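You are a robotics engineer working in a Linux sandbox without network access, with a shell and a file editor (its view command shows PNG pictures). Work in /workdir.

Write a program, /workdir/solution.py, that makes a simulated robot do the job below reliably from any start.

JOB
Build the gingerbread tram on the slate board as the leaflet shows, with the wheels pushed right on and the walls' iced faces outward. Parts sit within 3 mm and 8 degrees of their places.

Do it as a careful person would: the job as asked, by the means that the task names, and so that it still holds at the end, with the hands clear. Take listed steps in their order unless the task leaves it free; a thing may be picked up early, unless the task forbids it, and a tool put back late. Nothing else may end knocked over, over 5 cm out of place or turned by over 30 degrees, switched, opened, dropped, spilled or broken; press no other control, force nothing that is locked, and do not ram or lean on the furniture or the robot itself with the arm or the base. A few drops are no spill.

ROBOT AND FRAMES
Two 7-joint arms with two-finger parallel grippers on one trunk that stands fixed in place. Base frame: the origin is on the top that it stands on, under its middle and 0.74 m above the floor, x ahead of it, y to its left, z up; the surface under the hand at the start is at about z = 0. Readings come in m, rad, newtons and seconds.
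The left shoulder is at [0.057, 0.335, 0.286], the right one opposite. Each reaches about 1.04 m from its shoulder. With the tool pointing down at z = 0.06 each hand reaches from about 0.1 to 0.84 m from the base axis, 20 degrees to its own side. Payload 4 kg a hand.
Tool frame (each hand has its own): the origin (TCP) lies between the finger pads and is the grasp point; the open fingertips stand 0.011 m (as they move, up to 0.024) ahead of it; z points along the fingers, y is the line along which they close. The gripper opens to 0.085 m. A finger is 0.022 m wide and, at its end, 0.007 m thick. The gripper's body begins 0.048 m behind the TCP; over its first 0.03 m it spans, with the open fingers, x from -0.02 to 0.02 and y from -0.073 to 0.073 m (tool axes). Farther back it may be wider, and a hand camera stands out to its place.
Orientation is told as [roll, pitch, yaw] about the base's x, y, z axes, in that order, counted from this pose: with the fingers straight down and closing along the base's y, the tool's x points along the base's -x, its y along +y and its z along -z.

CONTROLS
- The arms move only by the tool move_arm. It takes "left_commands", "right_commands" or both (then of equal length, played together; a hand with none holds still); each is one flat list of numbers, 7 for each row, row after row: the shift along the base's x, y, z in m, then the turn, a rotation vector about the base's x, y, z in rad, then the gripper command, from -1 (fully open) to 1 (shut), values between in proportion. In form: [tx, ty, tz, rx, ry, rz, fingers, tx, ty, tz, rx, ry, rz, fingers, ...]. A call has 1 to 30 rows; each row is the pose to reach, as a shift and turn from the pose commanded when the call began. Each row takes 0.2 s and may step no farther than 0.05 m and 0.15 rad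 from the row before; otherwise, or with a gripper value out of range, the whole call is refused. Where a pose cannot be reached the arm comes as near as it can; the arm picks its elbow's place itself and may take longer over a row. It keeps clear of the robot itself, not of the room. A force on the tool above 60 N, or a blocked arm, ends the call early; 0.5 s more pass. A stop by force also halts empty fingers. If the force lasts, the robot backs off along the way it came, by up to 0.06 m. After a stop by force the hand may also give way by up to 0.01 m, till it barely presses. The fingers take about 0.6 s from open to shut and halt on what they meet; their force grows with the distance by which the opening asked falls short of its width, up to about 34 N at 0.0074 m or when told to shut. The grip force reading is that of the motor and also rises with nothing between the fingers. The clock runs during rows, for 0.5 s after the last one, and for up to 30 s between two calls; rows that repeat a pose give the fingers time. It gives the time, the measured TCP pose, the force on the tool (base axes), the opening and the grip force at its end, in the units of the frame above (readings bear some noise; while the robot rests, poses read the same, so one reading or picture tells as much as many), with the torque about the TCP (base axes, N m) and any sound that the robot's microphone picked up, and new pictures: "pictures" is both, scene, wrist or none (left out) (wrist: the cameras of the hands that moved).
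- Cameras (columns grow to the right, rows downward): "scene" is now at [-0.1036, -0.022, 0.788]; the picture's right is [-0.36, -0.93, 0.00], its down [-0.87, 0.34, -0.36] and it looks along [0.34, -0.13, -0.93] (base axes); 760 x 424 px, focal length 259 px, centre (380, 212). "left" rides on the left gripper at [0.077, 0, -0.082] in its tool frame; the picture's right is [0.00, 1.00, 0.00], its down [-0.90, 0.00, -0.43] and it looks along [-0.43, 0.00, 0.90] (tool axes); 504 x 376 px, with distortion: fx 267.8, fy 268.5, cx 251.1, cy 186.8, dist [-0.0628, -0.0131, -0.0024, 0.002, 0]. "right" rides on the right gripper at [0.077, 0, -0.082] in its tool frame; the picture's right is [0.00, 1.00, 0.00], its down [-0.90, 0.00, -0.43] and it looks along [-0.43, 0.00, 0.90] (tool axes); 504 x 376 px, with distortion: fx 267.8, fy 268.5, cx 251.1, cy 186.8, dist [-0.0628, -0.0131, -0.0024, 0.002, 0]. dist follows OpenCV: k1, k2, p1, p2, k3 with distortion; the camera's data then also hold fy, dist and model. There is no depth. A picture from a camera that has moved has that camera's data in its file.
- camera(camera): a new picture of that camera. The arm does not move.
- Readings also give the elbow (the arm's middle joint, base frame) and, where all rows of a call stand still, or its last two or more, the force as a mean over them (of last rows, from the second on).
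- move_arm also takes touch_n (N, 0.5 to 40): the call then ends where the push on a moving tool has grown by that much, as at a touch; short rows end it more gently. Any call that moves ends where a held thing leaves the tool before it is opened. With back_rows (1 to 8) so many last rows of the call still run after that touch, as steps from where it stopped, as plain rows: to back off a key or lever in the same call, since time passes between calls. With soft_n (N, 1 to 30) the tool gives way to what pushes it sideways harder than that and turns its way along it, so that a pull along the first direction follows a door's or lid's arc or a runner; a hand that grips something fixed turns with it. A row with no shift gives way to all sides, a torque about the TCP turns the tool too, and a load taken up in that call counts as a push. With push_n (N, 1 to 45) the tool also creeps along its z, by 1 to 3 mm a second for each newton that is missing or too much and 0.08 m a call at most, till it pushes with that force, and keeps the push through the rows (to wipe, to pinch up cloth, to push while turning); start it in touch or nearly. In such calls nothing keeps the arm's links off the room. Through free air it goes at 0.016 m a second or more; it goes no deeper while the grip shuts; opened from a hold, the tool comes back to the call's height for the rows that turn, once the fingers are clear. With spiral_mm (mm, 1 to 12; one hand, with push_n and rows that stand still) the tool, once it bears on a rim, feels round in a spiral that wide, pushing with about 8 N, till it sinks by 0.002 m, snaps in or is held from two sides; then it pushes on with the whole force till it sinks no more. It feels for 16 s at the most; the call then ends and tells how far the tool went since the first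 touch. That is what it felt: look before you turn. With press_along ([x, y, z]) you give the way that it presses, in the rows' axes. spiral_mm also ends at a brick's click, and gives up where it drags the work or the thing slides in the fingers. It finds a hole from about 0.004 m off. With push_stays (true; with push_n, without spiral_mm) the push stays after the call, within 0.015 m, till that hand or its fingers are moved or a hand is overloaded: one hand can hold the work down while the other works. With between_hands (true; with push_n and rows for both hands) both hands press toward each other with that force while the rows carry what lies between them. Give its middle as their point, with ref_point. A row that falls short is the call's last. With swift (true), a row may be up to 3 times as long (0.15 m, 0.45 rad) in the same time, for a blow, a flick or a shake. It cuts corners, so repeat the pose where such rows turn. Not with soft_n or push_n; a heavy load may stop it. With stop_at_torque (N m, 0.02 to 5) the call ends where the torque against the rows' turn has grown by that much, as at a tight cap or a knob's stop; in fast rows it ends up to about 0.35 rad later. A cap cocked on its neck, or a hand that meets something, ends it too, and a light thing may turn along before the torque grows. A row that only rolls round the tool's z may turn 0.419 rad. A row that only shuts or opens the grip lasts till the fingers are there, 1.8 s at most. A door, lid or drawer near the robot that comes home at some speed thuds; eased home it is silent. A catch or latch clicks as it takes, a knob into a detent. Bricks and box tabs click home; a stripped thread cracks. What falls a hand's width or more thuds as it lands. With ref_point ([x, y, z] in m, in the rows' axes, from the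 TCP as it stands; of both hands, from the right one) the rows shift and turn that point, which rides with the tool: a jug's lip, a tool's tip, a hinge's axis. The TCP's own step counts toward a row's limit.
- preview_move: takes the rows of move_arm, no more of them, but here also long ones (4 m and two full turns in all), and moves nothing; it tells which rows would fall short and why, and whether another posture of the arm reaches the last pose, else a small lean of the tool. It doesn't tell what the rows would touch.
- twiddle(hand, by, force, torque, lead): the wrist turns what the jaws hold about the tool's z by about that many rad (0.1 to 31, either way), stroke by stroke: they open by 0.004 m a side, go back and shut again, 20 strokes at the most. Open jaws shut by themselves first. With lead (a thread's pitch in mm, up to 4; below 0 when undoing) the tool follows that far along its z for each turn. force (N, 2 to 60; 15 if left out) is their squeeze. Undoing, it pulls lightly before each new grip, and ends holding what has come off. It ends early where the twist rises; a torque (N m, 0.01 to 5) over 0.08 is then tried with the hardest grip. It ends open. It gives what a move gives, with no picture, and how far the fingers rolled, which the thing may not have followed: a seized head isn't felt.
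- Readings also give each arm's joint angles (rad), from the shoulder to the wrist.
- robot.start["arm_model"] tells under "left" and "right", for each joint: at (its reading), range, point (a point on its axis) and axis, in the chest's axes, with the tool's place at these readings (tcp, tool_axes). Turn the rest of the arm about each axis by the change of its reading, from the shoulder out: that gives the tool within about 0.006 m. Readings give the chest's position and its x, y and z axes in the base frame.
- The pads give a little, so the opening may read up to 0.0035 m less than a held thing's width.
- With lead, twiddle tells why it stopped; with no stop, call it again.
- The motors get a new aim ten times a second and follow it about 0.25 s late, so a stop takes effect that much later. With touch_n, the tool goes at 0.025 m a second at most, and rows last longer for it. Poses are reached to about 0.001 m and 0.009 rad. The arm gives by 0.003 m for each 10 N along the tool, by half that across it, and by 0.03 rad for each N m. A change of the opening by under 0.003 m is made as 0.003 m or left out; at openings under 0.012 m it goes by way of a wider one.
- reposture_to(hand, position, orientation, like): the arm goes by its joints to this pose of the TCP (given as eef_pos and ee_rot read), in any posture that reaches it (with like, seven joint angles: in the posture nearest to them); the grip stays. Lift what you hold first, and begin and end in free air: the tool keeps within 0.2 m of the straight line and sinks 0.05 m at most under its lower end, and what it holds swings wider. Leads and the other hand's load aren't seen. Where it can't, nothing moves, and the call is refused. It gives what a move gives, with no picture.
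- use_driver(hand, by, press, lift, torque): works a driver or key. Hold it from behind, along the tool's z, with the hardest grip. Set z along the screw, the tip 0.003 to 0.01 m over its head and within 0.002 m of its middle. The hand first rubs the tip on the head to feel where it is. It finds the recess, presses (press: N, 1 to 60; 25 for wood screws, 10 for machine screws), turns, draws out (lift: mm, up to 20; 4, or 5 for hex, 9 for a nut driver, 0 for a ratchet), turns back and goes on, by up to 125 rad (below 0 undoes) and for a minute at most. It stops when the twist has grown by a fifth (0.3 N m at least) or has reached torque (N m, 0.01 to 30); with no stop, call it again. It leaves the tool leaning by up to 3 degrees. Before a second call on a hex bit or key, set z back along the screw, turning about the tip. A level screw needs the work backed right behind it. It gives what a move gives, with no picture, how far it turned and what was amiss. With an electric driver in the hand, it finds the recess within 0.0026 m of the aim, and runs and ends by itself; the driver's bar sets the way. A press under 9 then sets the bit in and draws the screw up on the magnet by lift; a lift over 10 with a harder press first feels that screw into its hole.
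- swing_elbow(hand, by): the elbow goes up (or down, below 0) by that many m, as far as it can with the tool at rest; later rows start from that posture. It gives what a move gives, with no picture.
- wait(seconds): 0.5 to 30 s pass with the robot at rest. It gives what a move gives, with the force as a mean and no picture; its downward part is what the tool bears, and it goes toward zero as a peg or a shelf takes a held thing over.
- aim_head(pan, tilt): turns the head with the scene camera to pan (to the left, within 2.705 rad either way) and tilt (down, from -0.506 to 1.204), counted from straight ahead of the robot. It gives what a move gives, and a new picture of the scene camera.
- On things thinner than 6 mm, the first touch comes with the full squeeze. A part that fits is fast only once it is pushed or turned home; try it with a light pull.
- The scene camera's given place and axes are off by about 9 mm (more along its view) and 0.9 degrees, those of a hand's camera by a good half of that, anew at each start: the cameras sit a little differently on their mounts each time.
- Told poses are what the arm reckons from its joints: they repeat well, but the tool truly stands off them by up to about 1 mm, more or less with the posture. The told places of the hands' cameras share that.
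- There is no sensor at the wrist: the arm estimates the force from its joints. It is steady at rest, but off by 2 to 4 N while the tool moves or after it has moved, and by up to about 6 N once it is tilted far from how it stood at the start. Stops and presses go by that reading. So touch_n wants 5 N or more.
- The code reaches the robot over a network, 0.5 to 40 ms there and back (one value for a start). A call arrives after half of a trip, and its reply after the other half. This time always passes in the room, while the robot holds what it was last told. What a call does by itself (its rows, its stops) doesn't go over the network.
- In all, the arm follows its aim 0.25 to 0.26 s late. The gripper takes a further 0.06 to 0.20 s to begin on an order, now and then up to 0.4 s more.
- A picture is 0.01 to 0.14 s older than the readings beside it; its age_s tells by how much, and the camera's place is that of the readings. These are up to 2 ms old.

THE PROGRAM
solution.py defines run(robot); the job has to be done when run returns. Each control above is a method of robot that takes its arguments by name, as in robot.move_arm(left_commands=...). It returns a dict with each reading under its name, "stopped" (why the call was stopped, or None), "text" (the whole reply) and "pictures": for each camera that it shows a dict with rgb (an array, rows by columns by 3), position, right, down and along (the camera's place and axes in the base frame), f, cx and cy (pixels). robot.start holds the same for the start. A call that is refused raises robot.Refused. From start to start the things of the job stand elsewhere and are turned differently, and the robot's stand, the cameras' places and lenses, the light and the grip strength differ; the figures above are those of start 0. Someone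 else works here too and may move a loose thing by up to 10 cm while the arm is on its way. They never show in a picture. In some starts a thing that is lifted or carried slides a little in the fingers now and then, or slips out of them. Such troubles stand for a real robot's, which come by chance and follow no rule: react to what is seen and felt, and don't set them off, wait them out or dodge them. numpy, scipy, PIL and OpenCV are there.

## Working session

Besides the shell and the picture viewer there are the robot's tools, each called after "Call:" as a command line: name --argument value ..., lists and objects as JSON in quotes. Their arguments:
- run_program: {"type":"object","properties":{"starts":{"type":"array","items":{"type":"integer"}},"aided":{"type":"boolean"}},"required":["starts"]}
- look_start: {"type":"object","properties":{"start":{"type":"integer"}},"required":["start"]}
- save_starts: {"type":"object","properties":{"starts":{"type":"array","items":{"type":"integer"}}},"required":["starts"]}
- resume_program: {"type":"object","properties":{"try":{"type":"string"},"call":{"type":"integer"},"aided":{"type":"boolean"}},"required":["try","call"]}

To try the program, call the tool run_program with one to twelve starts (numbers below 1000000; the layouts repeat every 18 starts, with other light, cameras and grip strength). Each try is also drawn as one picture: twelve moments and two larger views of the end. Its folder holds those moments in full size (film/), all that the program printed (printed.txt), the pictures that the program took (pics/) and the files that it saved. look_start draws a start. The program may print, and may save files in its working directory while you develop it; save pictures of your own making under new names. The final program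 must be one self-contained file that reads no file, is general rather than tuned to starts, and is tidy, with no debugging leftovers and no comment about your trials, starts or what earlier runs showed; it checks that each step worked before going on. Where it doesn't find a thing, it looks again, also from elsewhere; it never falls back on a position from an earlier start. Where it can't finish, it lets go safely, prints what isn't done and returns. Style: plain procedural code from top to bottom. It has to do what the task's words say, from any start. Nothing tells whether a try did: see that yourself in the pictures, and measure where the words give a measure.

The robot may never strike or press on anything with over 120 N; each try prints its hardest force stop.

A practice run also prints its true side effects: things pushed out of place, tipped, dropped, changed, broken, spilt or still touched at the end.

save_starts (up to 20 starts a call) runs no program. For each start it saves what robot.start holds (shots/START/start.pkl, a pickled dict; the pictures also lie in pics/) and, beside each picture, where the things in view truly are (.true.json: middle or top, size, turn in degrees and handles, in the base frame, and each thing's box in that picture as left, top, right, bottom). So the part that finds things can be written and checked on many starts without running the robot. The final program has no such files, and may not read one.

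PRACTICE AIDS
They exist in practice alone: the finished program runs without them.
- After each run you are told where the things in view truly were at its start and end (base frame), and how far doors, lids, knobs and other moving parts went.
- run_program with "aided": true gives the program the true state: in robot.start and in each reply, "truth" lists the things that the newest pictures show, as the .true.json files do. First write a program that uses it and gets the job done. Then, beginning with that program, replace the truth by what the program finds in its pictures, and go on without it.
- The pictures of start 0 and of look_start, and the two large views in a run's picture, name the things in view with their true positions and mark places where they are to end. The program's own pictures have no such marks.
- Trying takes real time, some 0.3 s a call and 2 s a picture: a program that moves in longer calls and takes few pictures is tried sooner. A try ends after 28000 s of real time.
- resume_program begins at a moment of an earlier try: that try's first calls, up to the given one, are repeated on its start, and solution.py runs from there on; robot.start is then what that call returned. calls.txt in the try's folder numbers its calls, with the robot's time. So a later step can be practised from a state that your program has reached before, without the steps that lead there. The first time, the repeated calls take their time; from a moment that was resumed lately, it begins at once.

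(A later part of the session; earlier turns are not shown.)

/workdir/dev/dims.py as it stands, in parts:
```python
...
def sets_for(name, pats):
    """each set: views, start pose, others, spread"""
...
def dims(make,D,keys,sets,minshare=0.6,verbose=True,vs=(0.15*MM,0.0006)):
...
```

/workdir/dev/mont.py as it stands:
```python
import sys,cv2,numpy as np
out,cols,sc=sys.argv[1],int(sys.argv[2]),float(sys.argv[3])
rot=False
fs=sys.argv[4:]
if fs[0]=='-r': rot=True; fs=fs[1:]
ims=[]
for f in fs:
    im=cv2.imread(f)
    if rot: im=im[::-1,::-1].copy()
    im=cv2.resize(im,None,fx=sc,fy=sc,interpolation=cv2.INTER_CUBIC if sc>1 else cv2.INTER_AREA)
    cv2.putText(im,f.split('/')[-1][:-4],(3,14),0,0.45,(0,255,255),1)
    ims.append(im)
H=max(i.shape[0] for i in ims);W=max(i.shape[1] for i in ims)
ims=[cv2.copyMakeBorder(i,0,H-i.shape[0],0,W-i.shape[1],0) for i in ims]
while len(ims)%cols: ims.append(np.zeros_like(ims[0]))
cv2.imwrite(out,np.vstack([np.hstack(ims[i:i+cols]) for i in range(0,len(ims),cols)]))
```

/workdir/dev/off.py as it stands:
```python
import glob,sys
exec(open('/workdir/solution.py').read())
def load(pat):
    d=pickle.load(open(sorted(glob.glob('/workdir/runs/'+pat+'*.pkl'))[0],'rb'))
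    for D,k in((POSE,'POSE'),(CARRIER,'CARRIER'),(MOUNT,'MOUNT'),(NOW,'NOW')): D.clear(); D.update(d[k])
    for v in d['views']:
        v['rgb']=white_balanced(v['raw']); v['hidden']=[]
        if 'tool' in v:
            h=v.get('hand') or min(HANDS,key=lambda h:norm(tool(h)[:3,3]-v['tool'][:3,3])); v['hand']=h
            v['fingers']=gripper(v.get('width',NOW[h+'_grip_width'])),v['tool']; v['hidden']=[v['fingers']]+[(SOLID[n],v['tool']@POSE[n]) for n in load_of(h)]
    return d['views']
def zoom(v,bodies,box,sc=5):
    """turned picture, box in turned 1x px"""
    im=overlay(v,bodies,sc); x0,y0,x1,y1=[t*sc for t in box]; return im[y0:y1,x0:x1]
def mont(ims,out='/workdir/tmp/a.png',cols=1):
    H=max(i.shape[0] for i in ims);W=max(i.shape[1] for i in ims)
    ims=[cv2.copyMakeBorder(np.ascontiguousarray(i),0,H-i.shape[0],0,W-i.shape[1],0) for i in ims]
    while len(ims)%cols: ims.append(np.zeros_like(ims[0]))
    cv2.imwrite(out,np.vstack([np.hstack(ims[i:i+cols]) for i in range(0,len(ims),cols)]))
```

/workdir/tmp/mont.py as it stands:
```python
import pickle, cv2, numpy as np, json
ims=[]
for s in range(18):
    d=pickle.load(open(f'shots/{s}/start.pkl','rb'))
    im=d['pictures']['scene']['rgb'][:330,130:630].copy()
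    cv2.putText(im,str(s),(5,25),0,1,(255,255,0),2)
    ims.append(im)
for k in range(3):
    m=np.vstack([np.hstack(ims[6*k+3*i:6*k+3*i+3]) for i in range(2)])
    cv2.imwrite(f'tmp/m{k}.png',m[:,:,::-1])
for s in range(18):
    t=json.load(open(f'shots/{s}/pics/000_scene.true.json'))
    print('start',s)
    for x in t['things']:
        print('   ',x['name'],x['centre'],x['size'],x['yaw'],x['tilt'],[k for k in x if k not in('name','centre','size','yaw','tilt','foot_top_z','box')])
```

```bash
cd /workdir && ls runs; cat runs/017_start0/printed.txt | cut -c1-200; ls shots/0 shots/0/pics; cat shots/0/pics/*scene*.true.json | head -120
```

```text
002_start1
003_start15
004_start15
005_start15
006_start15
007_start7
008_start0
009_start0
010_start0
011_start15
012_start0
013_start0
014_start0
015_start0
016_start0
017_start0
[17 61/20] calibrate left [-2.22 -1.16 -5.28 -1.79  1.78 -3.21 -2.1   2.67 -0.    0.98 -0.29  3.76] 0.145 3314
[33 106/34] calibrate right [ 0.94  1.71 10.48 -4.08 -2.38 -3.04 -2.23 -6.84  0.    0.38  1.15  1.9 ] 0.175 3609
[33 106/35] grip wheel 1 ('right', 0, 0, False, False) 1.079 0.003
[37 114/38] spot wheel 1 [-0.67 -1.35  1.38 -3.47  1.15 -1.87] 0.943 331
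[39 115/39] part wheel 1 [ 0.14  0.5   0.35 15.28 -2.31  4.91] 0.904 122 [ 0.06  0.18  0.26  9.3  18.33  8.11]
[42 120/41] width 26.200 12.800 [0.2, -0.3, 0.1] [0.02 0.11 0.29 3.06 2.83 0.07]
[47 131/47] held wheel 1 [-0.66  0.59  0.15  4.5  -0.12 -1.3 ] 0.800 96 [ 0.07  0.27  0.33  6.75 18.74  8.89]
[49 133/48] held wheel 1 [-0.9   0.68  0.14  4.68 -0.42 -1.13] 0.785 95 [ 0.07  0.28  0.34  6.86 18.78  8.79]
[49 133/49] tram [ 0.1   0.09 -0.07 -0.85  0.17 -0.66] 0.961 1364
[49 133/49] supports [-0.01  0.    0.    0.06 -0.1  -0.01] 0.960 1366
[51 134/50] held wheel 1 [-0.58  0.72 -0.22 11.23 -0.48 -0.51] 0.748 83 [ 0.07  0.38  0.49  8.12 19.08  8.99]
[51 134/50] tram [ 0.01 -0.05 -0.11 -2.89 -0.34  0.7 ] 0.836 1610
[51 134/50] supports [ 0.01 -0.01 -0.   -0.29  0.02 -0.  ] 0.838 1613
[52 136/51] lined 1 [-0.1   0.12 -0.03] [-0.04  0.22 -0.05 -4.55  3.25  2.44] [0.0, 0.0, -0.3]
[53 138/52] pushed [11.34  1.23 -0.44  4.55 -3.25 -2.44] short 11.411 [0.0, -1.3, -0.6] None
[54 141/54] pushed [  1.24   0.33   0.06   8.39 -10.88  -2.43] short 1.273 [6.1, 0.8, -3.1] None
[57 144/56] check wheel 1 [ -0.06   1.14   0.18 -12.84   4.21   4.71] 0.630 34 [ 0.16  0.66  1.47 16.99 48.37 14.42]
[57 144/56] grip wheel 2 ('right', 0, 0, True, False) 0.809 0.003
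[61 154/61] spot wheel 2 [-0.06 -1.39  0.07  3.93 -5.38 -0.57] 0.770 282
[63 156/62] part wheel 2 [  0.    -0.1   -0.09 -11.18   0.31  -6.16] 0.854 111 [ 0.08  0.2   0.27  9.69 18.57  9.3 ]
[66 160/63] width 26.200 13.000 [0.1, -0.7, -0.3] [-0.1   0.05  0.21 -2.62 -2.31  1.87]
[71 171/71] held wheel 2 [-1.06 -1.33  0.68  7.43  2.43 -5.5 ] 0.907 98 [ 0.07  0.28  0.33  6.82 18.79  9.02]
[73 173/72] held wheel 2 [-0.77 -1.3   0.49  7.44 -0.71 -7.06] 0.826 100 [ 0.07  0.31  0.37  7.02 18.91  8.99]
[73 173/72] tram [ 0.36  0.19  0.27  1.15  1.79 -0.68] 0.889 1266
[73 173/72] supports [ 0.16  0.2   0.35  2.91 -2.01  0.82] 0.919 1214
[75 175/73] held wheel 2 [-1.17 -1.71  0.25  7.92  0.93 -6.42] 0.752 85 [ 0.08  0.41  0.51  8.26 19.15  9.13]
[75 175/74] tram [ 0.09  0.02  0.2   3.88 -1.7   0.37] 0.822 1563
[75 175/74] supports [ 0.02  0.02  0.02  0.85 -0.07  0.04] 0.854 1539
[78 179/76] lined 3 [-0.32 -0.22 -0.26] [-0.33 -0.23 -0.25 -0.66 -0.41 -2.59] [0.9, 1.2, -0.5]
[79 181/77] pushed [10.52  1.28 -0.22  0.66  0.41  2.59] short 10.601 [0.0, 0.5, 1.1] None
[80 184/79] pushed [ 1.22  0.58  0.38  5.64 -8.09 -1.38] short 1.281 [5.9, 2.2, -2.7] None
[83 187/81] check wheel 2 [  0.09   1.07  -0.3   -9.51 -10.15  12.71] 0.702 40 [ 0.16  0.65  1.4  15.91 48.16 13.89]
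[83 187/81] grip wheel 3 ('right', 0, 0, False, False) 0.547 0.003
[87 195/84] spot wheel 3 [-0.15  1.79  1.05 -2.6   1.68  2.64] 0.811 236
[89 197/85] part wheel 3 [-0.05  0.01 -0.2   5.71  2.06 -2.16] 0.877 114 [ 0.07  0.16  0.24  8.78 18.29  7.94]
[92 201/87] width 26.900 12.800 [1.2, -1.0, -0.3] [-0.04 -0.09  0.04 -1.9  -3.24 -0.87]
[97 220/97] held wheel 3 [ 1.16  2.43  0.95 14.62 -0.07 -4.87] 0.779 95 [ 0.07  0.27  0.32  6.72 18.72  8.84]
[99 221/99] held wheel 3 [ 1.19  2.43  0.92 17.69 -0.13 -5.22] 0.795 89 [ 0.07  0.31  0.38  6.84 18.91  8.81]
[99 221/99] tram [-0.24 -0.04  0.07  3.66  1.39  1.79] 0.941 1380
[99 221/99] supports [0.   0.01 0.01 0.49 0.04 0.04] 0.943 1377
[101 223/100] held wheel 3 [ 1.04  2.29  0.63 19.8  -0.28 -1.01] 0.779 88 [ 0.07  0.38  0.48  8.1  19.09  8.97]
[101 223/101] tram [ 0.04  0.06  0.01  0.17 -0.53  0.04] 0.853 1693
[101 223/101] supports [0.01 0.   0.01 0.22 0.14 0.06] 0.856 1689
[106 229/104] lined 5 [-0.06  0.07  0.32] [-0.08  0.    0.31  2.8  -1.01  2.96] [-0.8, 0.6, -0.5]
[107 231/105] pushed [-10.92  -0.84  -0.43  -0.81   1.23  -2.91] short 10.952 [1.1, 0.1, -1.5] None
[108 234/107] pushed [-1.12 -0.44 -0.33 -3.79  9.95 -0.95] short 1.166 [-4.1, -0.1, 1.5] None
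[111 237/108] check wheel 3 [ 0.22  1.06 -0.36 14.14 -3.58 10.8 ] 0.714 40 [ 0.15  0.59  1.23 15.25 46.98 13.11]
[111 237/109] grip wheel 4 ('right', 0, 0, False, False) 0.555 0.003
[115 254/115] spot wheel 4 [ 0.2  -0.23  0.29  2.31  1.7  -4.41] 0.897 260
[117 256/115] part wheel 4 [-0.05 -0.02 -0.22  2.15  1.09 -2.44] 0.892 116 [ 0.07  0.17  0.25  9.07 18.55  7.98]
[120 260/117] width 26.900 12.700 [-0.9, 0.9, -1.0] [-0.46  0.08  0.02 -3.46 -0.54  0.64]
[125 279/127] held wheel 4 [ 1.06  2.14  0.1  24.43 -1.23  2.97] 0.913 94 [ 0.07  0.29  0.36  6.8  18.8   8.78]
[127 281/128] held wheel 4 [ 1.24  2.11  0.43 20.05 -0.42  1.03] 0.819 95 [ 0.07  0.27  0.32  6.74 18.73  8.82]
[127 281/129] tram [-0.19 -0.13  0.28  3.98 -0.6   0.22] 0.874 1277
[127 281/129] supports [ 0.03 -0.    0.   -0.95  0.54 -0.05] 0.907 1225
[129 282/130] held wheel 4 [ 1.01  2.16  0.38 28.09 -0.8   0.34] 0.786 88 [ 0.07  0.37  0.47  8.05 19.05  9.05]
[129 282/130] tram [ 0.09 -0.12  0.16 -8.38  2.16  0.93] 0.721 1423
[129 282/131] supports [-0.   -0.03  0.02 -1.29  0.27 -0.  ] 0.743 1376
[130 284/132] lined 1 [ 0.12  0.16 -0.11] [ 0.17  0.15 -0.09  0.22  2.73  1.41] [0.0, -0.1, 0.5]
[131 286/133] pushed [-11.57  -1.29  -0.13  -0.22  -2.73  -1.41] short 11.637 [0.6, -0.6, -0.4] None
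[132 290/135] pushed [-1.27 -0.39 -0.43 -1.96  4.12  0.56] short 1.300 [-6.6, -0.5, 0.0] None
[135 293/137] check wheel 4 [  0.41   0.84  -1.05  13.89 -17.45  23.03] 0.804 41 [ 0.14  0.56  1.14 16.59 47.78 13.31]
[135 293/139] grip floor ('left', 0, 0, True, False) 0.530 0.002
[140 315/147] spot floor [ 0.08  1.15  1.16 -0.96 -2.72 -2.8 ] 0.961 498
[142 316/148] part floor [ 0.   -0.02 -0.   -1.79  0.04 -0.03] 0.948 1119 [0.03 0.03 0.05 2.07 0.95 0.58]
[145 321/150] width 39.200 15.300 [0.6, 2.1, 2.4] [ 0.01 -0.23 -0.02 -2.37 -1.21  1.85]
[150 333/158] held floor [ 0.55  1.67 -1.68 12.87  9.97  5.67] 0.919 445 [0.13 0.05 0.06 2.28 2.94 1.56]
[152 335/159] held floor [-0.11  1.79 -2.06 14.45 -4.76 -4.2 ] 0.918 460 [0.12 0.05 0.05 2.34 2.66 1.47]
[152 335/159] tram [-0.04  0.09 -0.25 -0.63 -3.48 -0.89] 0.951 1154
[152 335/160] supports [-0.   -0.01 -0.02 -1.24 -0.23 -0.05] 0.983 1105
[154 337/161] held floor [ 0.39  1.95 -1.61 13.6   2.63  0.65] 0.933 458 [0.11 0.05 0.05 2.47 2.52 1.32]
[154 337/162] tram [-0.06 -0.06  0.05 -3.08 -0.77  0.08] 0.938 1731
[154 337/162] supports [ 0.03 -0.01 -0.03 -1.58  0.38  0.08] 0.973 1661
[156 340/163] lined 2 [ 0.23  0.11 -0.15] [ 0.35  0.01 -0.14  2.92  3.42 -4.28] [1.8, 1.3, 0.9]
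[157 342/164] pushed [ 0.12  0.09 10.54 -1.93 -3.32  4.26] short 10.544 [1.7, 1.6, 4.4] None
[158 344/165] pushed [ 0.32  0.09 10.54 -1.14 -1.22  3.25] short 10.543 [1.7, 1.1, 2.7] stopped in row 6
[161 346/167] check floor [ 0.18 -0.5   1.46 14.81 -1.4   0.84] 0.916 457 [0.05 0.06 0.1  3.57 1.9  1.  ]
[161 346/168] grip end wall 1 ('left', 0, 0, False, False) 0.464 0.064
[165 365/174] spot end wall 1 [-0.82 -0.47  0.35 -7.95  1.09 -4.61] 0.902 515
[167 366/175] part end wall 1 [ 0.1  -0.4  -0.34 -3.64 -1.16  2.79] 0.848 580 [0.08 0.08 0.13 1.51 1.72 1.74]
[170 371/177] width 72.800 11.700 [1.4, 2.2, 1.8] [ 0.42 -0.16 -0.26 -1.26  2.75 -0.16]
[175 387/186] held end wall 1 [-0.61 -0.46 -1.41 13.68  1.27  8.17] 0.848 420 [0.07 0.1  0.13 1.76 1.24 2.43]
[177 389/188] held end wall 1 [-0.38 -0.43 -1.32 10.47  0.34 -9.6 ] 0.821 413 [0.06 0.09 0.13 1.78 1.3  2.34]
[177 389/188] tram [ 0.14 -0.03  0.37  4.85  0.05 -0.59] 0.955 884
[177 389/188] supports [ 0.45 -0.02  0.67  0.39 -4.88 -1.37] 0.935 390
[179 390/190] held end wall 1 [-0.27 -0.12 -1.84 16.12  1.93 -0.45] 0.857 449 [0.07 0.09 0.13 1.64 1.43 2.17]
[179 390/190] tram [-0.09 -0.02 -0.3   2.54  0.65 -1.5 ] 0.957 1447
[179 390/190] supports [ 0.57  0.06  0.84 -0.05 -5.21 -0.26] 0.962 589
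[184 397/194] lined 5 [ 0.   -0.19 -0.15] [ 0.02 -0.19 -0.15 -0.07  0.36 -4.88] [0.1, 2.4, 0.5]
[185 399/194] pushed [ 0.31 -0.01 11.15 -1.92 -0.58  3.88] short 11.154 [-0.2, 2.9, 2.4] None
[186 401/196] pushed [ 0.61 -0.51 11.05 -2.91 -0.68  3.88] short 11.055 [-0.8, 2.7, 3.3] stopped in row 8
[189 403/198] check end wall 1 [ 0.03  0.2   0.36  1.41 -1.04  0.88] 0.933 251 [0.14 0.14 0.33 2.26 3.42 3.04]
[189 403/198] grip end wall 2 ('right', 0, 0, False, False) 0.296 0.065
[194 422/204] spot end wall 2 [ 1.42  1.02 -1.2   5.1  -5.13  5.73] 0.936 485
[196 423/205] part end wall 2 [-0.3  -0.37  0.09 -7.62  5.92  1.44] 0.890 655 [0.07 0.06 0.1  1.29 1.43 1.52]
[199 428/207] width 72.800 12.300 [0.1, -0.7, 1.1] [ 0.01 -0.36 -0.75 -3.42  1.44  0.01]
[204 438/214] held end wall 2 [-0.24 -0.33 -1.34 22.91  6.3  -7.5 ] 0.864 446 [0.05 0.06 0.1  1.54 1.2  2.04]
[206 439/215] held end wall 2 [-0.17 -0.31 -1.24 22.72  3.08 -8.28] 0.865 449 [0.06 0.06 0.09 1.47 1.17 2.07]
[206 439/215] tram [-0.18 -0.28 -0.05 -6.54  2.52 -1.67] 0.921 985
[206 439/215] supports [-0.05  0.04  0.54  0.5  -2.02 -0.86] 0.928 363
[208 441/217] held end wall 2 [-0.28 -0.31 -1.37 23.61  3.63 -3.09] 0.847 472 [0.06 0.06 0.1  1.36 1.24 1.85]
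[208 441/218] tram [-0.01 -0.05 -0.43 -1.33 -0.41 -1.02] 0.921 1512
[208 441/218] supports [-0.11 -0.01  0.88  0.63 -1.65 -0.71] 0.891 464
[209 443/219] lined 1 [-0.17 -0.12 -0.13] [ 0.08 -0.12 -0.13  0.02  3.51 -4.68] [1.4, -0.8, 0.4]
[210 445/221] pushed [ 0.6  -0.27 11.13 -3.11 -2.85  4.66] short 11.130 [0.3, -0.8, 2.2] None
[211 448/223] pushed [-0.   -0.47 -1.77 -1.01 -3.62  5.68] short -1.768 [-0.3, -0.6, 0.3] None
[214 451/225] check end wall 2 [ 0.39  0.04  0.21 -1.09  4.08 -6.15] 0.978 396 [0.12 0.1  0.23 1.77 2.76 2.34]
[214 451/226] grip side wall 1 ('right', 0, 0, False, False) 0.328 0.043
[218 463/234] spot side wall 1 [ 0.6   0.61  1.38 -2.41  0.67  3.42] 0.966 1173
[220 464/236] part side wall 1 [ 0.3   0.17 -0.12  3.16 -4.73  2.85] 0.830 459 [0.13 0.17 0.13 2.94 2.53 0.5 ]
[223 469/238] width 5.300 32.000 [-0.6, 0.8, -0.8] [-0.08  0.29 -0.35 -2.88  3.36  3.03]
[228 483/249] held side wall 1 [  0.19  -1.62  -4.92 -20.   -44.16   0.9 ] 0.944 117 [ 1.5   0.67  0.93 11.56 15.68  1.23]
[230 485/251] held side wall 1 [ 0.24  0.14 -0.04 -1.46  2.31  6.5 ] 0.509 27 [ 0.82  0.97  1.49 15.91 16.97  5.85]
[230 485/251] tram [-0.22 -0.19 -0.13 -3.11  1.8  -2.7 ] 0.900 1195
[230 485/251] supports [ 0.21 -0.06  0.16 -0.71 -1.07 -3.57] 0.924 280
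[232 487/253] held side wall 1 [  0.01  -0.58  -0.09 -11.29  -0.92  13.65] 0.793 65 [ 1.5   0.69  1.5  12.02 19.95  1.9 ]
[232 487/254] tram [-0.05 -0.13  0.    0.03  0.54 -0.09] 0.869 1611
[232 487/254] supports [ 0.04 -0.    0.14 -0.63 -1.6  -3.25] 0.924 364
[234 490/256] lined 2 [-0.07 -0.16  0.01] [-0.25 -0.34  0.01  2.94 -2.96  0.7 ] [-0.2, -0.3, 0.5]
[235 492/258] pushed [-0.33  0.49 55.59 -4.94  2.78  0.3 ] short 55.591 [0.8, -0.1, -0.4] None
[236 496/261] pushed [ 0.67  0.79 29.59  2.3   0.41  1.33] short 29.589 [-0.4, 0.6, 0.7] stopped in row 1
[239 498/264] check side wall 1 [  0.01   0.39   0.49 -22.51  -4.17 -24.07] 0.557 122 [ 2.    1.21  1.98 20.71 49.37  2.4 ]
[239 498/264] grip side wall 2 ('right', 0, 0, False, False) 0.555 0.044
[243 510/268] spot side wall 2 [-0.08  0.37  0.17  0.16  0.22  0.4 ] 0.872 340
[245 512/269] part side wall 2 [ 0.24 -0.18 -0.18 -2.99 -0.21 -0.23] 0.799 436 [0.1  0.17 0.11 2.85 1.94 0.51]
[248 516/271] width 4.900 31.100 [0.4, -0.7, -0.1] [-0.07  0.04 -0.26  1.22  1.61  2.5 ]
[253 524/279] held side wall 2 [ -0.    -1.1   -0.09 -14.06  -0.45  -3.58] 0.973 71 [ 1.5   0.7   1.5  12.15 19.99  1.59]
[255 528/282] held side wall 2 [ 0.01  0.65 -0.06 -6.92 -0.45 -4.35] 0.817 49 [ 1.5   0.94  1.5  15.66 19.97  1.6 ]
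[255 528/282] tram [0.07 0.   0.6  4.49 5.69 1.05] 0.743 998
[255 528/282] supports [ 0.64  0.19  0.13 -1.16  3.26 -8.59] 0.775 237
[257 530/284] held side wall 2 [  0.    -0.13  -0.05 -13.33  -0.51   3.86] 0.865 64 [ 1.5   0.69  1.5  11.9  19.99  2.02]
[257 530/285] tram [ 0.04 -0.08 -0.09  3.82  0.85  0.07] 0.707 1249
[257 530/285] supports [  0.46   0.11   0.2   -1.2    2.53 -10.09] 0.753 256
[260 535/288] lined 3 [ 0.24 -0.2   0.18] [ 0.26  0.09  0.18 -4.71  0.31 -0.43] [-0.6, -0.6, -0.8]
[261 537/289] pushed [-0.65  0.34 56.01  4.71 -0.31  0.43] short 56.016 [0.1, -1.0, -0.3] None
[262 543/294] pushed [-0.25 -0.16 -0.29 -3.17 -2.02  0.43] short -0.288 [-0.5, 0.3, 2.9] None
[265 546/296] check side wall 2 [ -0.17  -0.88  -0.25 -12.56   2.4  -10.55] 0.910 131 [ 0.95  1.01  1.54 17.3  22.27  1.33]
[265 546/297] grip roof ('right', 0, 0, False, False) 0.266 0.008
[269 561/302] spot roof [-2.08  0.1   1.53  4.15 -0.18  7.84] 0.955 653
[271 563/303] part roof [-0.   -0.   -0.   -0.37 -0.11  0.  ] 0.945 1307 [0.03 0.02 0.04 1.65 0.64 0.34]
[274 567/305] width 29.000 16.800 [-0.3, -0.7, 0.2] [ 0.09 -0.04 -0.5  -0.75 -0.52 -1.92]
[279 574/314] held roof [  0.32  -1.35   0.05 -33.38  -3.85  -1.93] 0.759 350 [0.03 0.05 0.06 2.92 0.86 0.96]
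[281 579/317] held roof [  0.41  -0.44  -1.11   7.1  -14.1    6.28] 0.763 357 [0.04 0.05 0.07 2.99 0.9  0.95]
[281 579/318] tram [-0.07 -0.21  0.58  1.07  1.68  1.63] 0.438 263
[281 579/318] supports [-0.17  0.17 -0.15  1.57 -0.89  2.78] 0.536 45
Traceback (most recent call last):
  File "solution.py", line 904, in run
    insert(name, grip['hand'])
    ~~~~~~^^^^^^^^^^^^^^^^^^^^
  File "solution.py", line 875, in insert
    go(hand, above(shifted(home, out * (depth + 4 * MM)), 0.03), shifted(home, out * (depth + 4 * MM)))
    ~~^^^^^^^^^^^^^^^^^^^^^^^^^^^^^^^^^^^^^^^^^^^^^^^^^^^^^^^^^^^^^^^^^^^^^^^^^^^^^^^^^^^^^^^^^^^^^^^^^
  File "solution.py", line 551, in go
    stopped = move(hand, *goals, **options)
  File "solution.py", line 540, in move
    stopped = call('move_arm', **rows_through(hand, goals, step), **options)
  File "solution.py", line 918, in call
    return _call(control, **k)
  File "solution.py", line 477, in call
    NOW.update(getattr(NOW['robot'], control)(**arguments))
               ~~~~~~~~~~~~~~~~~~~~~~~~~~~~~~^^^^^^^^^^^^^
Refused: row 1 steps farther than a row can; nothing moved
shots/0:
pics
start.pkl

shots/0/pics:
000_left.json
000_left.png
000_left.true.json
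000_right.json
000_right.png
000_right.true.json
000_scene.json
000_scene.png
000_scene.true.json
{"time_s": 0.0, "things": [{"name": "slate board", "centre": [0.375, -0.054, 0.03], "size": [0.23, 0.13, 0.059], "yaw": -84.0, "tilt": 0, "foot_top_z": [0.0, 0.059], "box": [308, 142, 383, 198]}, {"name": "chocolate wheel", "centre": [0.173, 0.218, 0.02], "size": [0.028, 0.028, 0.011], "yaw": -123.0, "tilt": 90, "foot_top_z": [0.002, 0.037], "box": [275, 245, 285, 251]}, {"name": "chocolate wheel", "centre": [0.215, 0.191, 0.02], "size": [0.028, 0.028, 0.011], "yaw": -123.0, "tilt": 90, "foot_top_z": [0.002, 0.037], "box": [281, 230, 291, 236]}, {"name": "chocolate wheel", "centre": [0.135, 0.16, 0.02], "size": [0.028, 0.028, 0.011], "yaw": -123.0, "tilt": 90, "foot_top_z": [0.002, 0.037], "box": [297, 250, 307, 256]}, {"name": "chocolate wheel", "centre": [0.177, 0.132, 0.02], "size": [0.028, 0.028, 0.011], "yaw": -123.0, "tilt": 90, "foot_top_z": [0.002, 0.037], "box": [302, 235, 312, 241]}, {"name": "gingerbread floor", "centre": [0.234, -0.25, 0.012], "size": [0.176, 0.054, 0.024], "yaw": -170.0, "tilt": 0, "foot_top_z": [0.0, 0.024], "box": [393, 163, 433, 210]}, {"name": "gingerbread end wall", "centre": [0.393, 0.294, 0.053], "size": [0.074, 0.006, 0.09], "yaw": -87.0, "tilt": 0, "foot_top_z": [0.008, 0.098], "box": [222, 182, 254, 200]}, {"name": "gingerbread end wall", "centre": [0.399, 0.174, 0.053], "size": [0.074, 0.006, 0.09], "yaw": -87.0, "tilt": 0, "foot_top_z": [0.008, 0.098], "box": [260, 169, 289, 186]}, {"name": "gingerbread side wall", "centre": [0.481, -0.315, 0.036], "size": [0.168, 0.006, 0.06], "yaw": -107.0, "tilt": 0, "foot_top_z": [0.006, 0.066], "box": [380, 111, 428, 124]}, {"name": "gingerbread side wall", "centre": [0.53, -0.33, 0.036], "size":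 [0.168, 0.006, 0.06], "yaw": -107.0, "tilt": 0, "foot_top_z": [0.006, 0.066], "box": [379, 99, 426, 113]}, {"name": "gingerbread roof", "centre": [0.384, -0.282, 0.01], "size": [0.176, 0.056, 0.02], "yaw": -88.0, "tilt": 0, "foot_top_z": [0.0, 0.02], "box": [380, 134, 429, 162]}, {"name": "marzipan sign", "centre": [0.468, 0.118, 0.009], "size": [0.034, 0.015, 0.018], "yaw": 36.0, "tilt": 0, "foot_top_z": [0.0, 0.018], "box": [285, 157, 296, 167]}, {"name": "marzipan sign", "centre": [0.231, -0.061, 0.009], "size": [0.034, 0.015, 0.018], "yaw": -65.0, "tilt": 0, "foot_top_z": [0.0, 0.018], "box": [355, 198, 365, 209]}, {"name": "chocolate pantograph", "centre": [0.316, 0.2, 0.033], "size": [0.05, 0.006, 0.051], "yaw": -107.0, "tilt": 0, "foot_top_z": [0.007, 0.058], "box": [266, 201, 282, 207]}, {"name": "biscuit holder", "centre": [0.396, 0.234, 0.011], "size": [0.2, 0.044, 0.022], "yaw": -87.0, "tilt": 0, "foot_top_z": [0.0, 0.022], "box": [232, 173, 293, 207]}, {"name": "biscuit holder", "centre": [0.316, 0.2, 0.01], "size": [0.056, 0.044, 0.02], "yaw": -107.0, "tilt": 0, "foot_top_z": [0.0, 0.02], "box": [267, 199, 287, 215]}]}
```

View /workdir/start0/pics/000_scene.png

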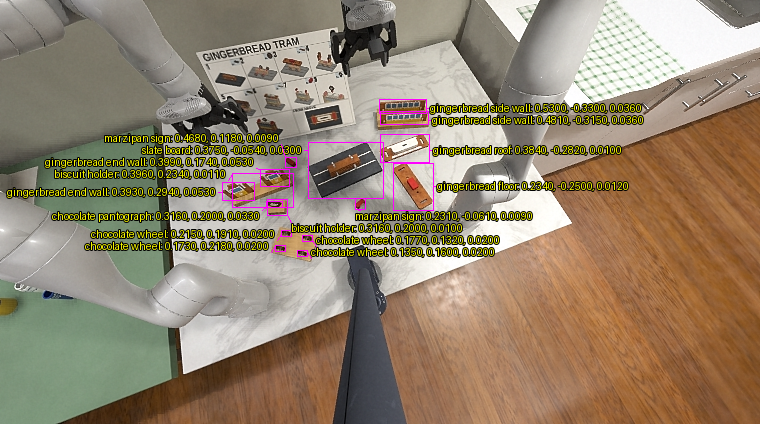

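```bash
cd /workdir && ls tmp pics | head -100; ls runs/004_start15 runs/002_start1 runs/003_start15 runs/017_start0 | head -190
```

```text
pics:

tmp:
M15.pkl
M15b.pkl
a.png
all.txt
all2.py
b.png
c.png
d.png
d1.py
d2.py
f1.py
f2.py
f3.py
f4.py
m0.png
m1.png
m2.png
mont.py
o1
o1.py
o2
o2.py
o3.py
o4.py
q.py
t1.py
x.py
z.py
runs/002_start1:
pics

runs/003_start15:
calls.txt
film
film.png
pics
printed.txt
solution.py

runs/004_start15:
calls.txt
film
film.png
pics
printed.txt
solution.py
v_board_01.pkl
v_board_01.png
v_board_02.pkl
v_board_02.png
v_board_03.pkl
v_board_03.png
v_board_04.pkl
v_board_04.png
v_board_05.pkl
v_board_05.png
v_board_06.pkl
v_board_06.png
v_end_20.pkl
v_end_20.png
v_end_21.pkl
v_end_21.png
v_end_22.pkl
v_end_22.png
v_end_23.pkl
v_end_23.png
v_floor_07.pkl
v_floor_07.png
v_floor_08.pkl
v_floor_08.png
v_floor_09.pkl
v_floor_09.png
v_panto_24.pkl
v_panto_24.png
v_panto_25.pkl
v_panto_25.png
v_panto_26.pkl
v_panto_26.png
v_roof_10.pkl
v_roof_10.png
v_roof_11.pkl
v_roof_11.png
v_roof_12.pkl
v_roof_12.png
v_side_13.pkl
v_side_13.png
v_side_14.pkl
v_side_14.png
v_side_15.pkl
v_side_15.png
v_side_16.pkl
v_side_16.png
v_sign_17.pkl
v_sign_17.png
v_sign_18.pkl
v_sign_18.png
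v_sign_19.pkl
v_sign_19.png
v_wheel_27.pkl
v_wheel_27.png
v_wheel_28.pkl
v_wheel_28.png
v_wheel_29.pkl
v_wheel_29.png
v_wheel_30.pkl
v_wheel_30.png

runs/017_start0:
calls.txt
film
film.png
pics
printed.txt
s039_wheel_1_pick.jpg
s039_wheel_1_pick.pkl
s051_wheel_1_place.jpg
s051_wheel_1_place.pkl
s057_wheel_1_check.jpg
s057_wheel_1_check.pkl
s063_wheel_2_pick.jpg
s063_wheel_2_pick.pkl
s075_wheel_2_place.jpg
s075_wheel_2_place.pkl
s083_wheel_2_check.jpg
s083_wheel_2_check.pkl
s089_wheel_3_pick.jpg
s089_wheel_3_pick.pkl
s101_wheel_3_place.jpg
s101_wheel_3_place.pkl
s111_wheel_3_check.jpg
s111_wheel_3_check.pkl
s117_wheel_4_pick.jpg
s117_wheel_4_pick.pkl
s129_wheel_4_place.jpg
s129_wheel_4_place.pkl
s135_wheel_4_check.jpg
s135_wheel_4_check.pkl
s142_floor_pick.jpg
s142_floor_pick.pkl
s154_floor_place.jpg
s154_floor_place.pkl
s161_floor_check.jpg
s161_floor_check.pkl
s167_end_wall_1_pick.jpg
s167_end_wall_1_pick.pkl
s179_end_wall_1_place.jpg
s179_end_wall_1_place.pkl
s189_end_wall_1_check.jpg
s189_end_wall_1_check.pkl
s196_end_wall_2_pick.jpg
s196_end_wall_2_pick.pkl
s208_end_wall_2_place.jpg
s208_end_wall_2_place.pkl
s214_end_wall_2_check.jpg
s214_end_wall_2_check.pkl
s220_side_wall_1_pick.jpg
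s220_side_wall_1_pick.pkl
s232_side_wall_1_place.jpg
s232_side_wall_1_place.pkl
s239_side_wall_1_check.jpg
s239_side_wall_1_check.pkl
s245_side_wall_2_pick.jpg
s245_side_wall_2_pick.pkl
s257_side_wall_2_place.jpg
s257_side_wall_2_place.pkl
s265_side_wall_2_check.jpg
s265_side_wall_2_check.pkl
s271_roof_pick.jpg
s271_roof_pick.pkl
solution.py
```

```bash
cd /workdir && ls runs/003_start15/pics runs/002_start1/pics; python dev/mont.py tmp/a.png 3 1.2 -r runs/004_start15/v_sign_1*.png runs/004_start15/v_panto_2*.png; python dev/mont.py tmp/b.png 3 1.0 runs/003_start15/pics/*.png
```

```text
runs/002_start1/pics:
000_left.json
000_left.png
000_right.json
000_right.png
000_scene.json
000_scene.png

runs/003_start15/pics:
000_left.json
000_left.png
000_right.json
000_right.png
000_scene.json
000_scene.png
002_right.json
002_right.png
004_right.json
004_right.png
005_right.json
005_right.png
006_right.json
006_right.png
008_right.json
008_right.png
009_right.json
009_right.png
010_right.json
010_right.png
011_right.json
011_right.png
013_right.json
013_right.png
014_right.json
014_right.png
```

View /workdir/tmp/a.png

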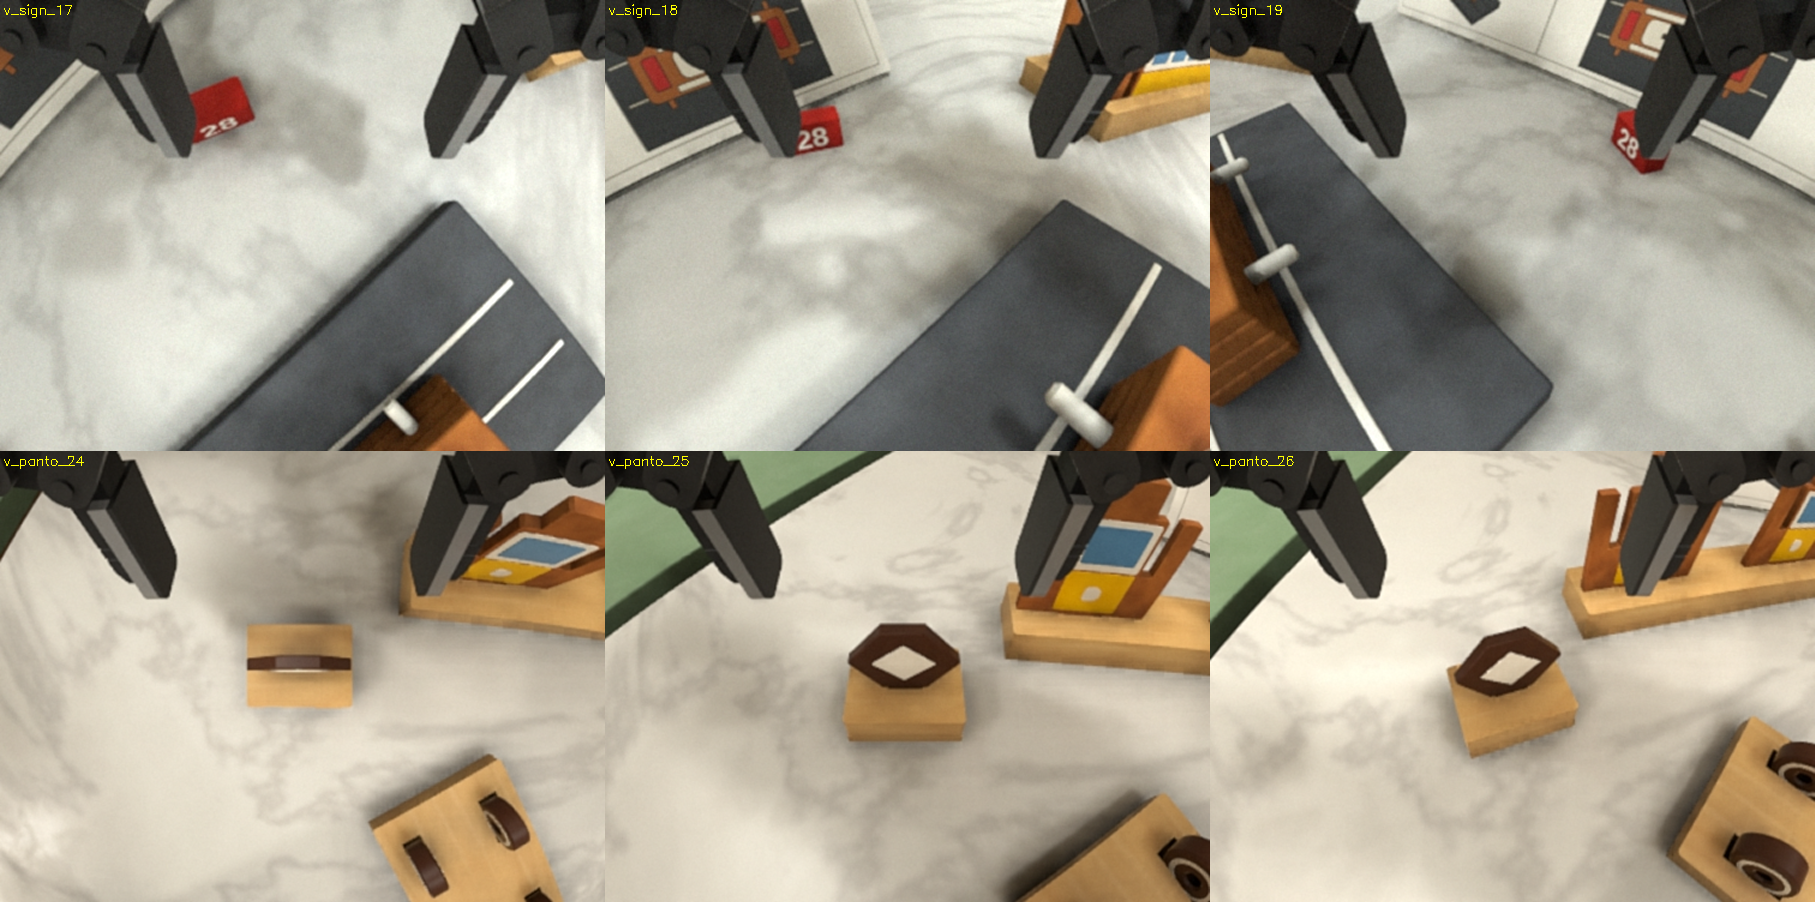

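```bash
cd /workdir && python dev/mont.py tmp/b.png 4 0.9 -r runs/003_start15/pics/0[01][2-9]_right.png runs/003_start15/pics/01[01]_right.png
```

```text
(no output)
```

View /workdir/tmp/b.png

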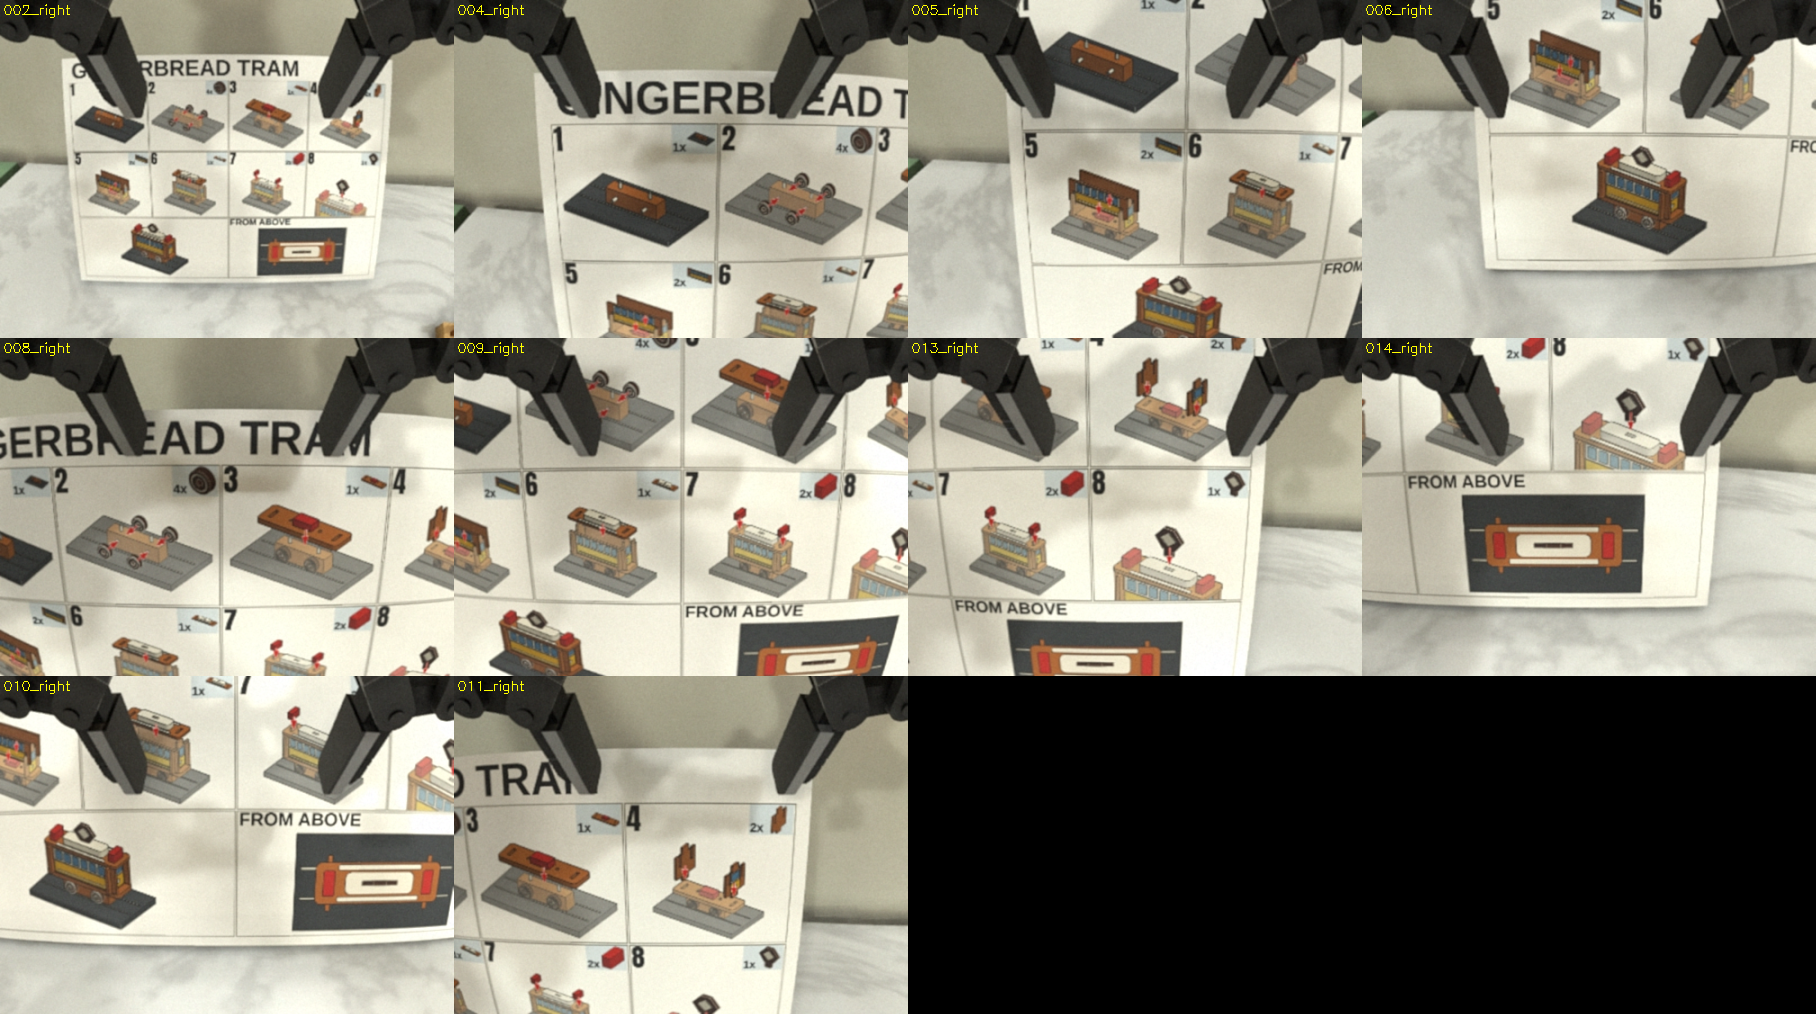

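```bash
cd /workdir && cat > tmp/l1.py <<'E'
import json,numpy as np
names=set()
for s in range(18):
    T={}
    for c in ['scene','left','right']:
        for x in json.load(open(f'/workdir/shots/{s}/pics/000_{c}.true.json'))['things']: T[(x['name'],tuple(x['centre']))]=x; names.add(x['name'])
    L=[x for x in T.values() if 'leaf' in x['name']]; B=[x for x in T.values() if 'board' in x['name']]
    o=''
    if L:
        l=L[0]; c=np.array(l['centre']); y=np.radians(l['yaw']); u=np.array([np.cos(y),np.sin(y)]); v=np.array([-u[1],u[0]])
        if v[0]<0:v=-v
        o=f"{l['centre']} {l['size']} {l['yaw']} {l['tilt']} near:"
        for x in T.values():
            d=np.array(x['centre'][:2])-c[:2]
            if x is not l and abs(d@u)<0.3 and d@v>-0.2: o+=' %s(%.2f,%.3f)'%(x['name'].split()[-1],d@u,d@v)
    print(s,B[0]['centre'][:2],B[0]['yaw'],o)
print(names)
E
python tmp/l1.py
cat > tmp/f5.py <<'E'
exec(open('/workdir/dev/dims.py').read())
S=sets_for('side wall 1',['017_start0/s2[24]'])+sets_for('side wall 2',['017_start0/s2[24]'])
dims(mk_side,D_side,list(D_side),S)
S=sets_for('roof',['017_start0/s27'])
dims(mk_roof,D_roof,list(D_roof),S)
E
python tmp/f5.py
```

```text
0 [0.375, -0.054] -84.0 
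1 [0.379, 0.061] -88.0 
2 [0.391, -0.077] 132.0 [0.657, 0.027, 0.133] [0.42, 0.193, 0.265] -82.0 0 near: sign(-0.09,-0.144)
3 [0.273, -0.032] -113.0 
4 [0.379, 0.029] -86.0 
5 [0.352, -0.162] 9.0 
6 [0.29, -0.032] -92.0 [0.49, 0.087, 0.133] [0.42, 0.193, 0.265] -94.0 0 near: board(0.13,-0.191) wall(-0.13,-0.200) sign(-0.04,-0.174)
7 [0.283, 0.033] 1.0 
8 [0.397, 0.04] -113.0 [0.675, 0.152, 0.133] [0.42, 0.193, 0.265] -89.0 0 near:
9 [0.332, -0.037] -102.0 
10 [0.39, -0.17] -67.0 [0.659, -0.162, 0.133] [0.42, 0.193, 0.265] -89.0 0 near: wall(0.25,-0.193) wall(0.25,-0.142) holder(0.25,-0.167)
11 [0.341, 0.058] -164.0 [0.641, 0.161, 0.133] [0.42, 0.193, 0.265] -92.0 0 near:
12 [0.346, -0.066] -86.0 [0.683, -0.029, 0.133] [0.42, 0.193, 0.265] -90.0 0 near: wall(-0.22,-0.195) wall(0.24,-0.154) holder(0.25,-0.180)
13 [0.306, -0.071] -82.0 
14 [0.301, 0.105] -89.0 
15 [0.362, -0.038] -85.0 [0.681, 0.042, 0.133] [0.42, 0.193, 0.265] -85.0 0 near:
16 [0.433, 0.042] -1.0 
17 [0.387, 0.065] -24.0 [0.679, -0.042, 0.133] [0.42, 0.193, 0.265] -91.0 0 near: wall(0.23,-0.164) sign(0.08,-0.135)
{'biscuit holder', 'gingerbread floor', 'marzipan sign', 'gingerbread side wall', 'chocolate wheel', 'chocolate pantograph', 'gingerbread roof', 'leaflet', 'gingerbread end wall', 'slate board'}
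2 sets; median 0.197 si=66.50(1.50) sz=31.14(1.22) so=73.60(1.50) L=84.31(0.28) H=59.50(0.66) t=2.98(0.02) iw=128.99(0.45) m=28.59(0.83) ih=57.32(0.67) iy=3.00(0.04) ww=16.08(0.14) w0=33.60(1.50) w1=52.99(0.67) p=20.63(0.08) y0=2.30(1.50)
    t0/s220_side_wall_1_pick False [-0.25 -0.01 -0.06 -1.18  1.64 -0.36] z 7.12
    t0/s245_side_wall_2_pick False [-0.18  0.1   0.24  0.99  0.6  -0.83] z 7.22
1 sets; median 0.140 L=176.25(0.50) W=55.99(0.16) r=8.08(0.26) t=7.71(0.46) cl=96.47(0.30) cw=30.32(0.12) ch=20.00(0.16) pl=16.59(0.16) pw=6.53(0.11) sl=115.83(0.33) sw=7.03(0.04) sy=21.54(0.06) sz=6.26(0.14) ow=7.42(0.08) ol=25.09(0.15) ox=70.05(0.19)
    17_start0/s271_roof_pick False [-0.01 -0.01  0.08 -0.38  0.1  -0.17] z 1.46
```

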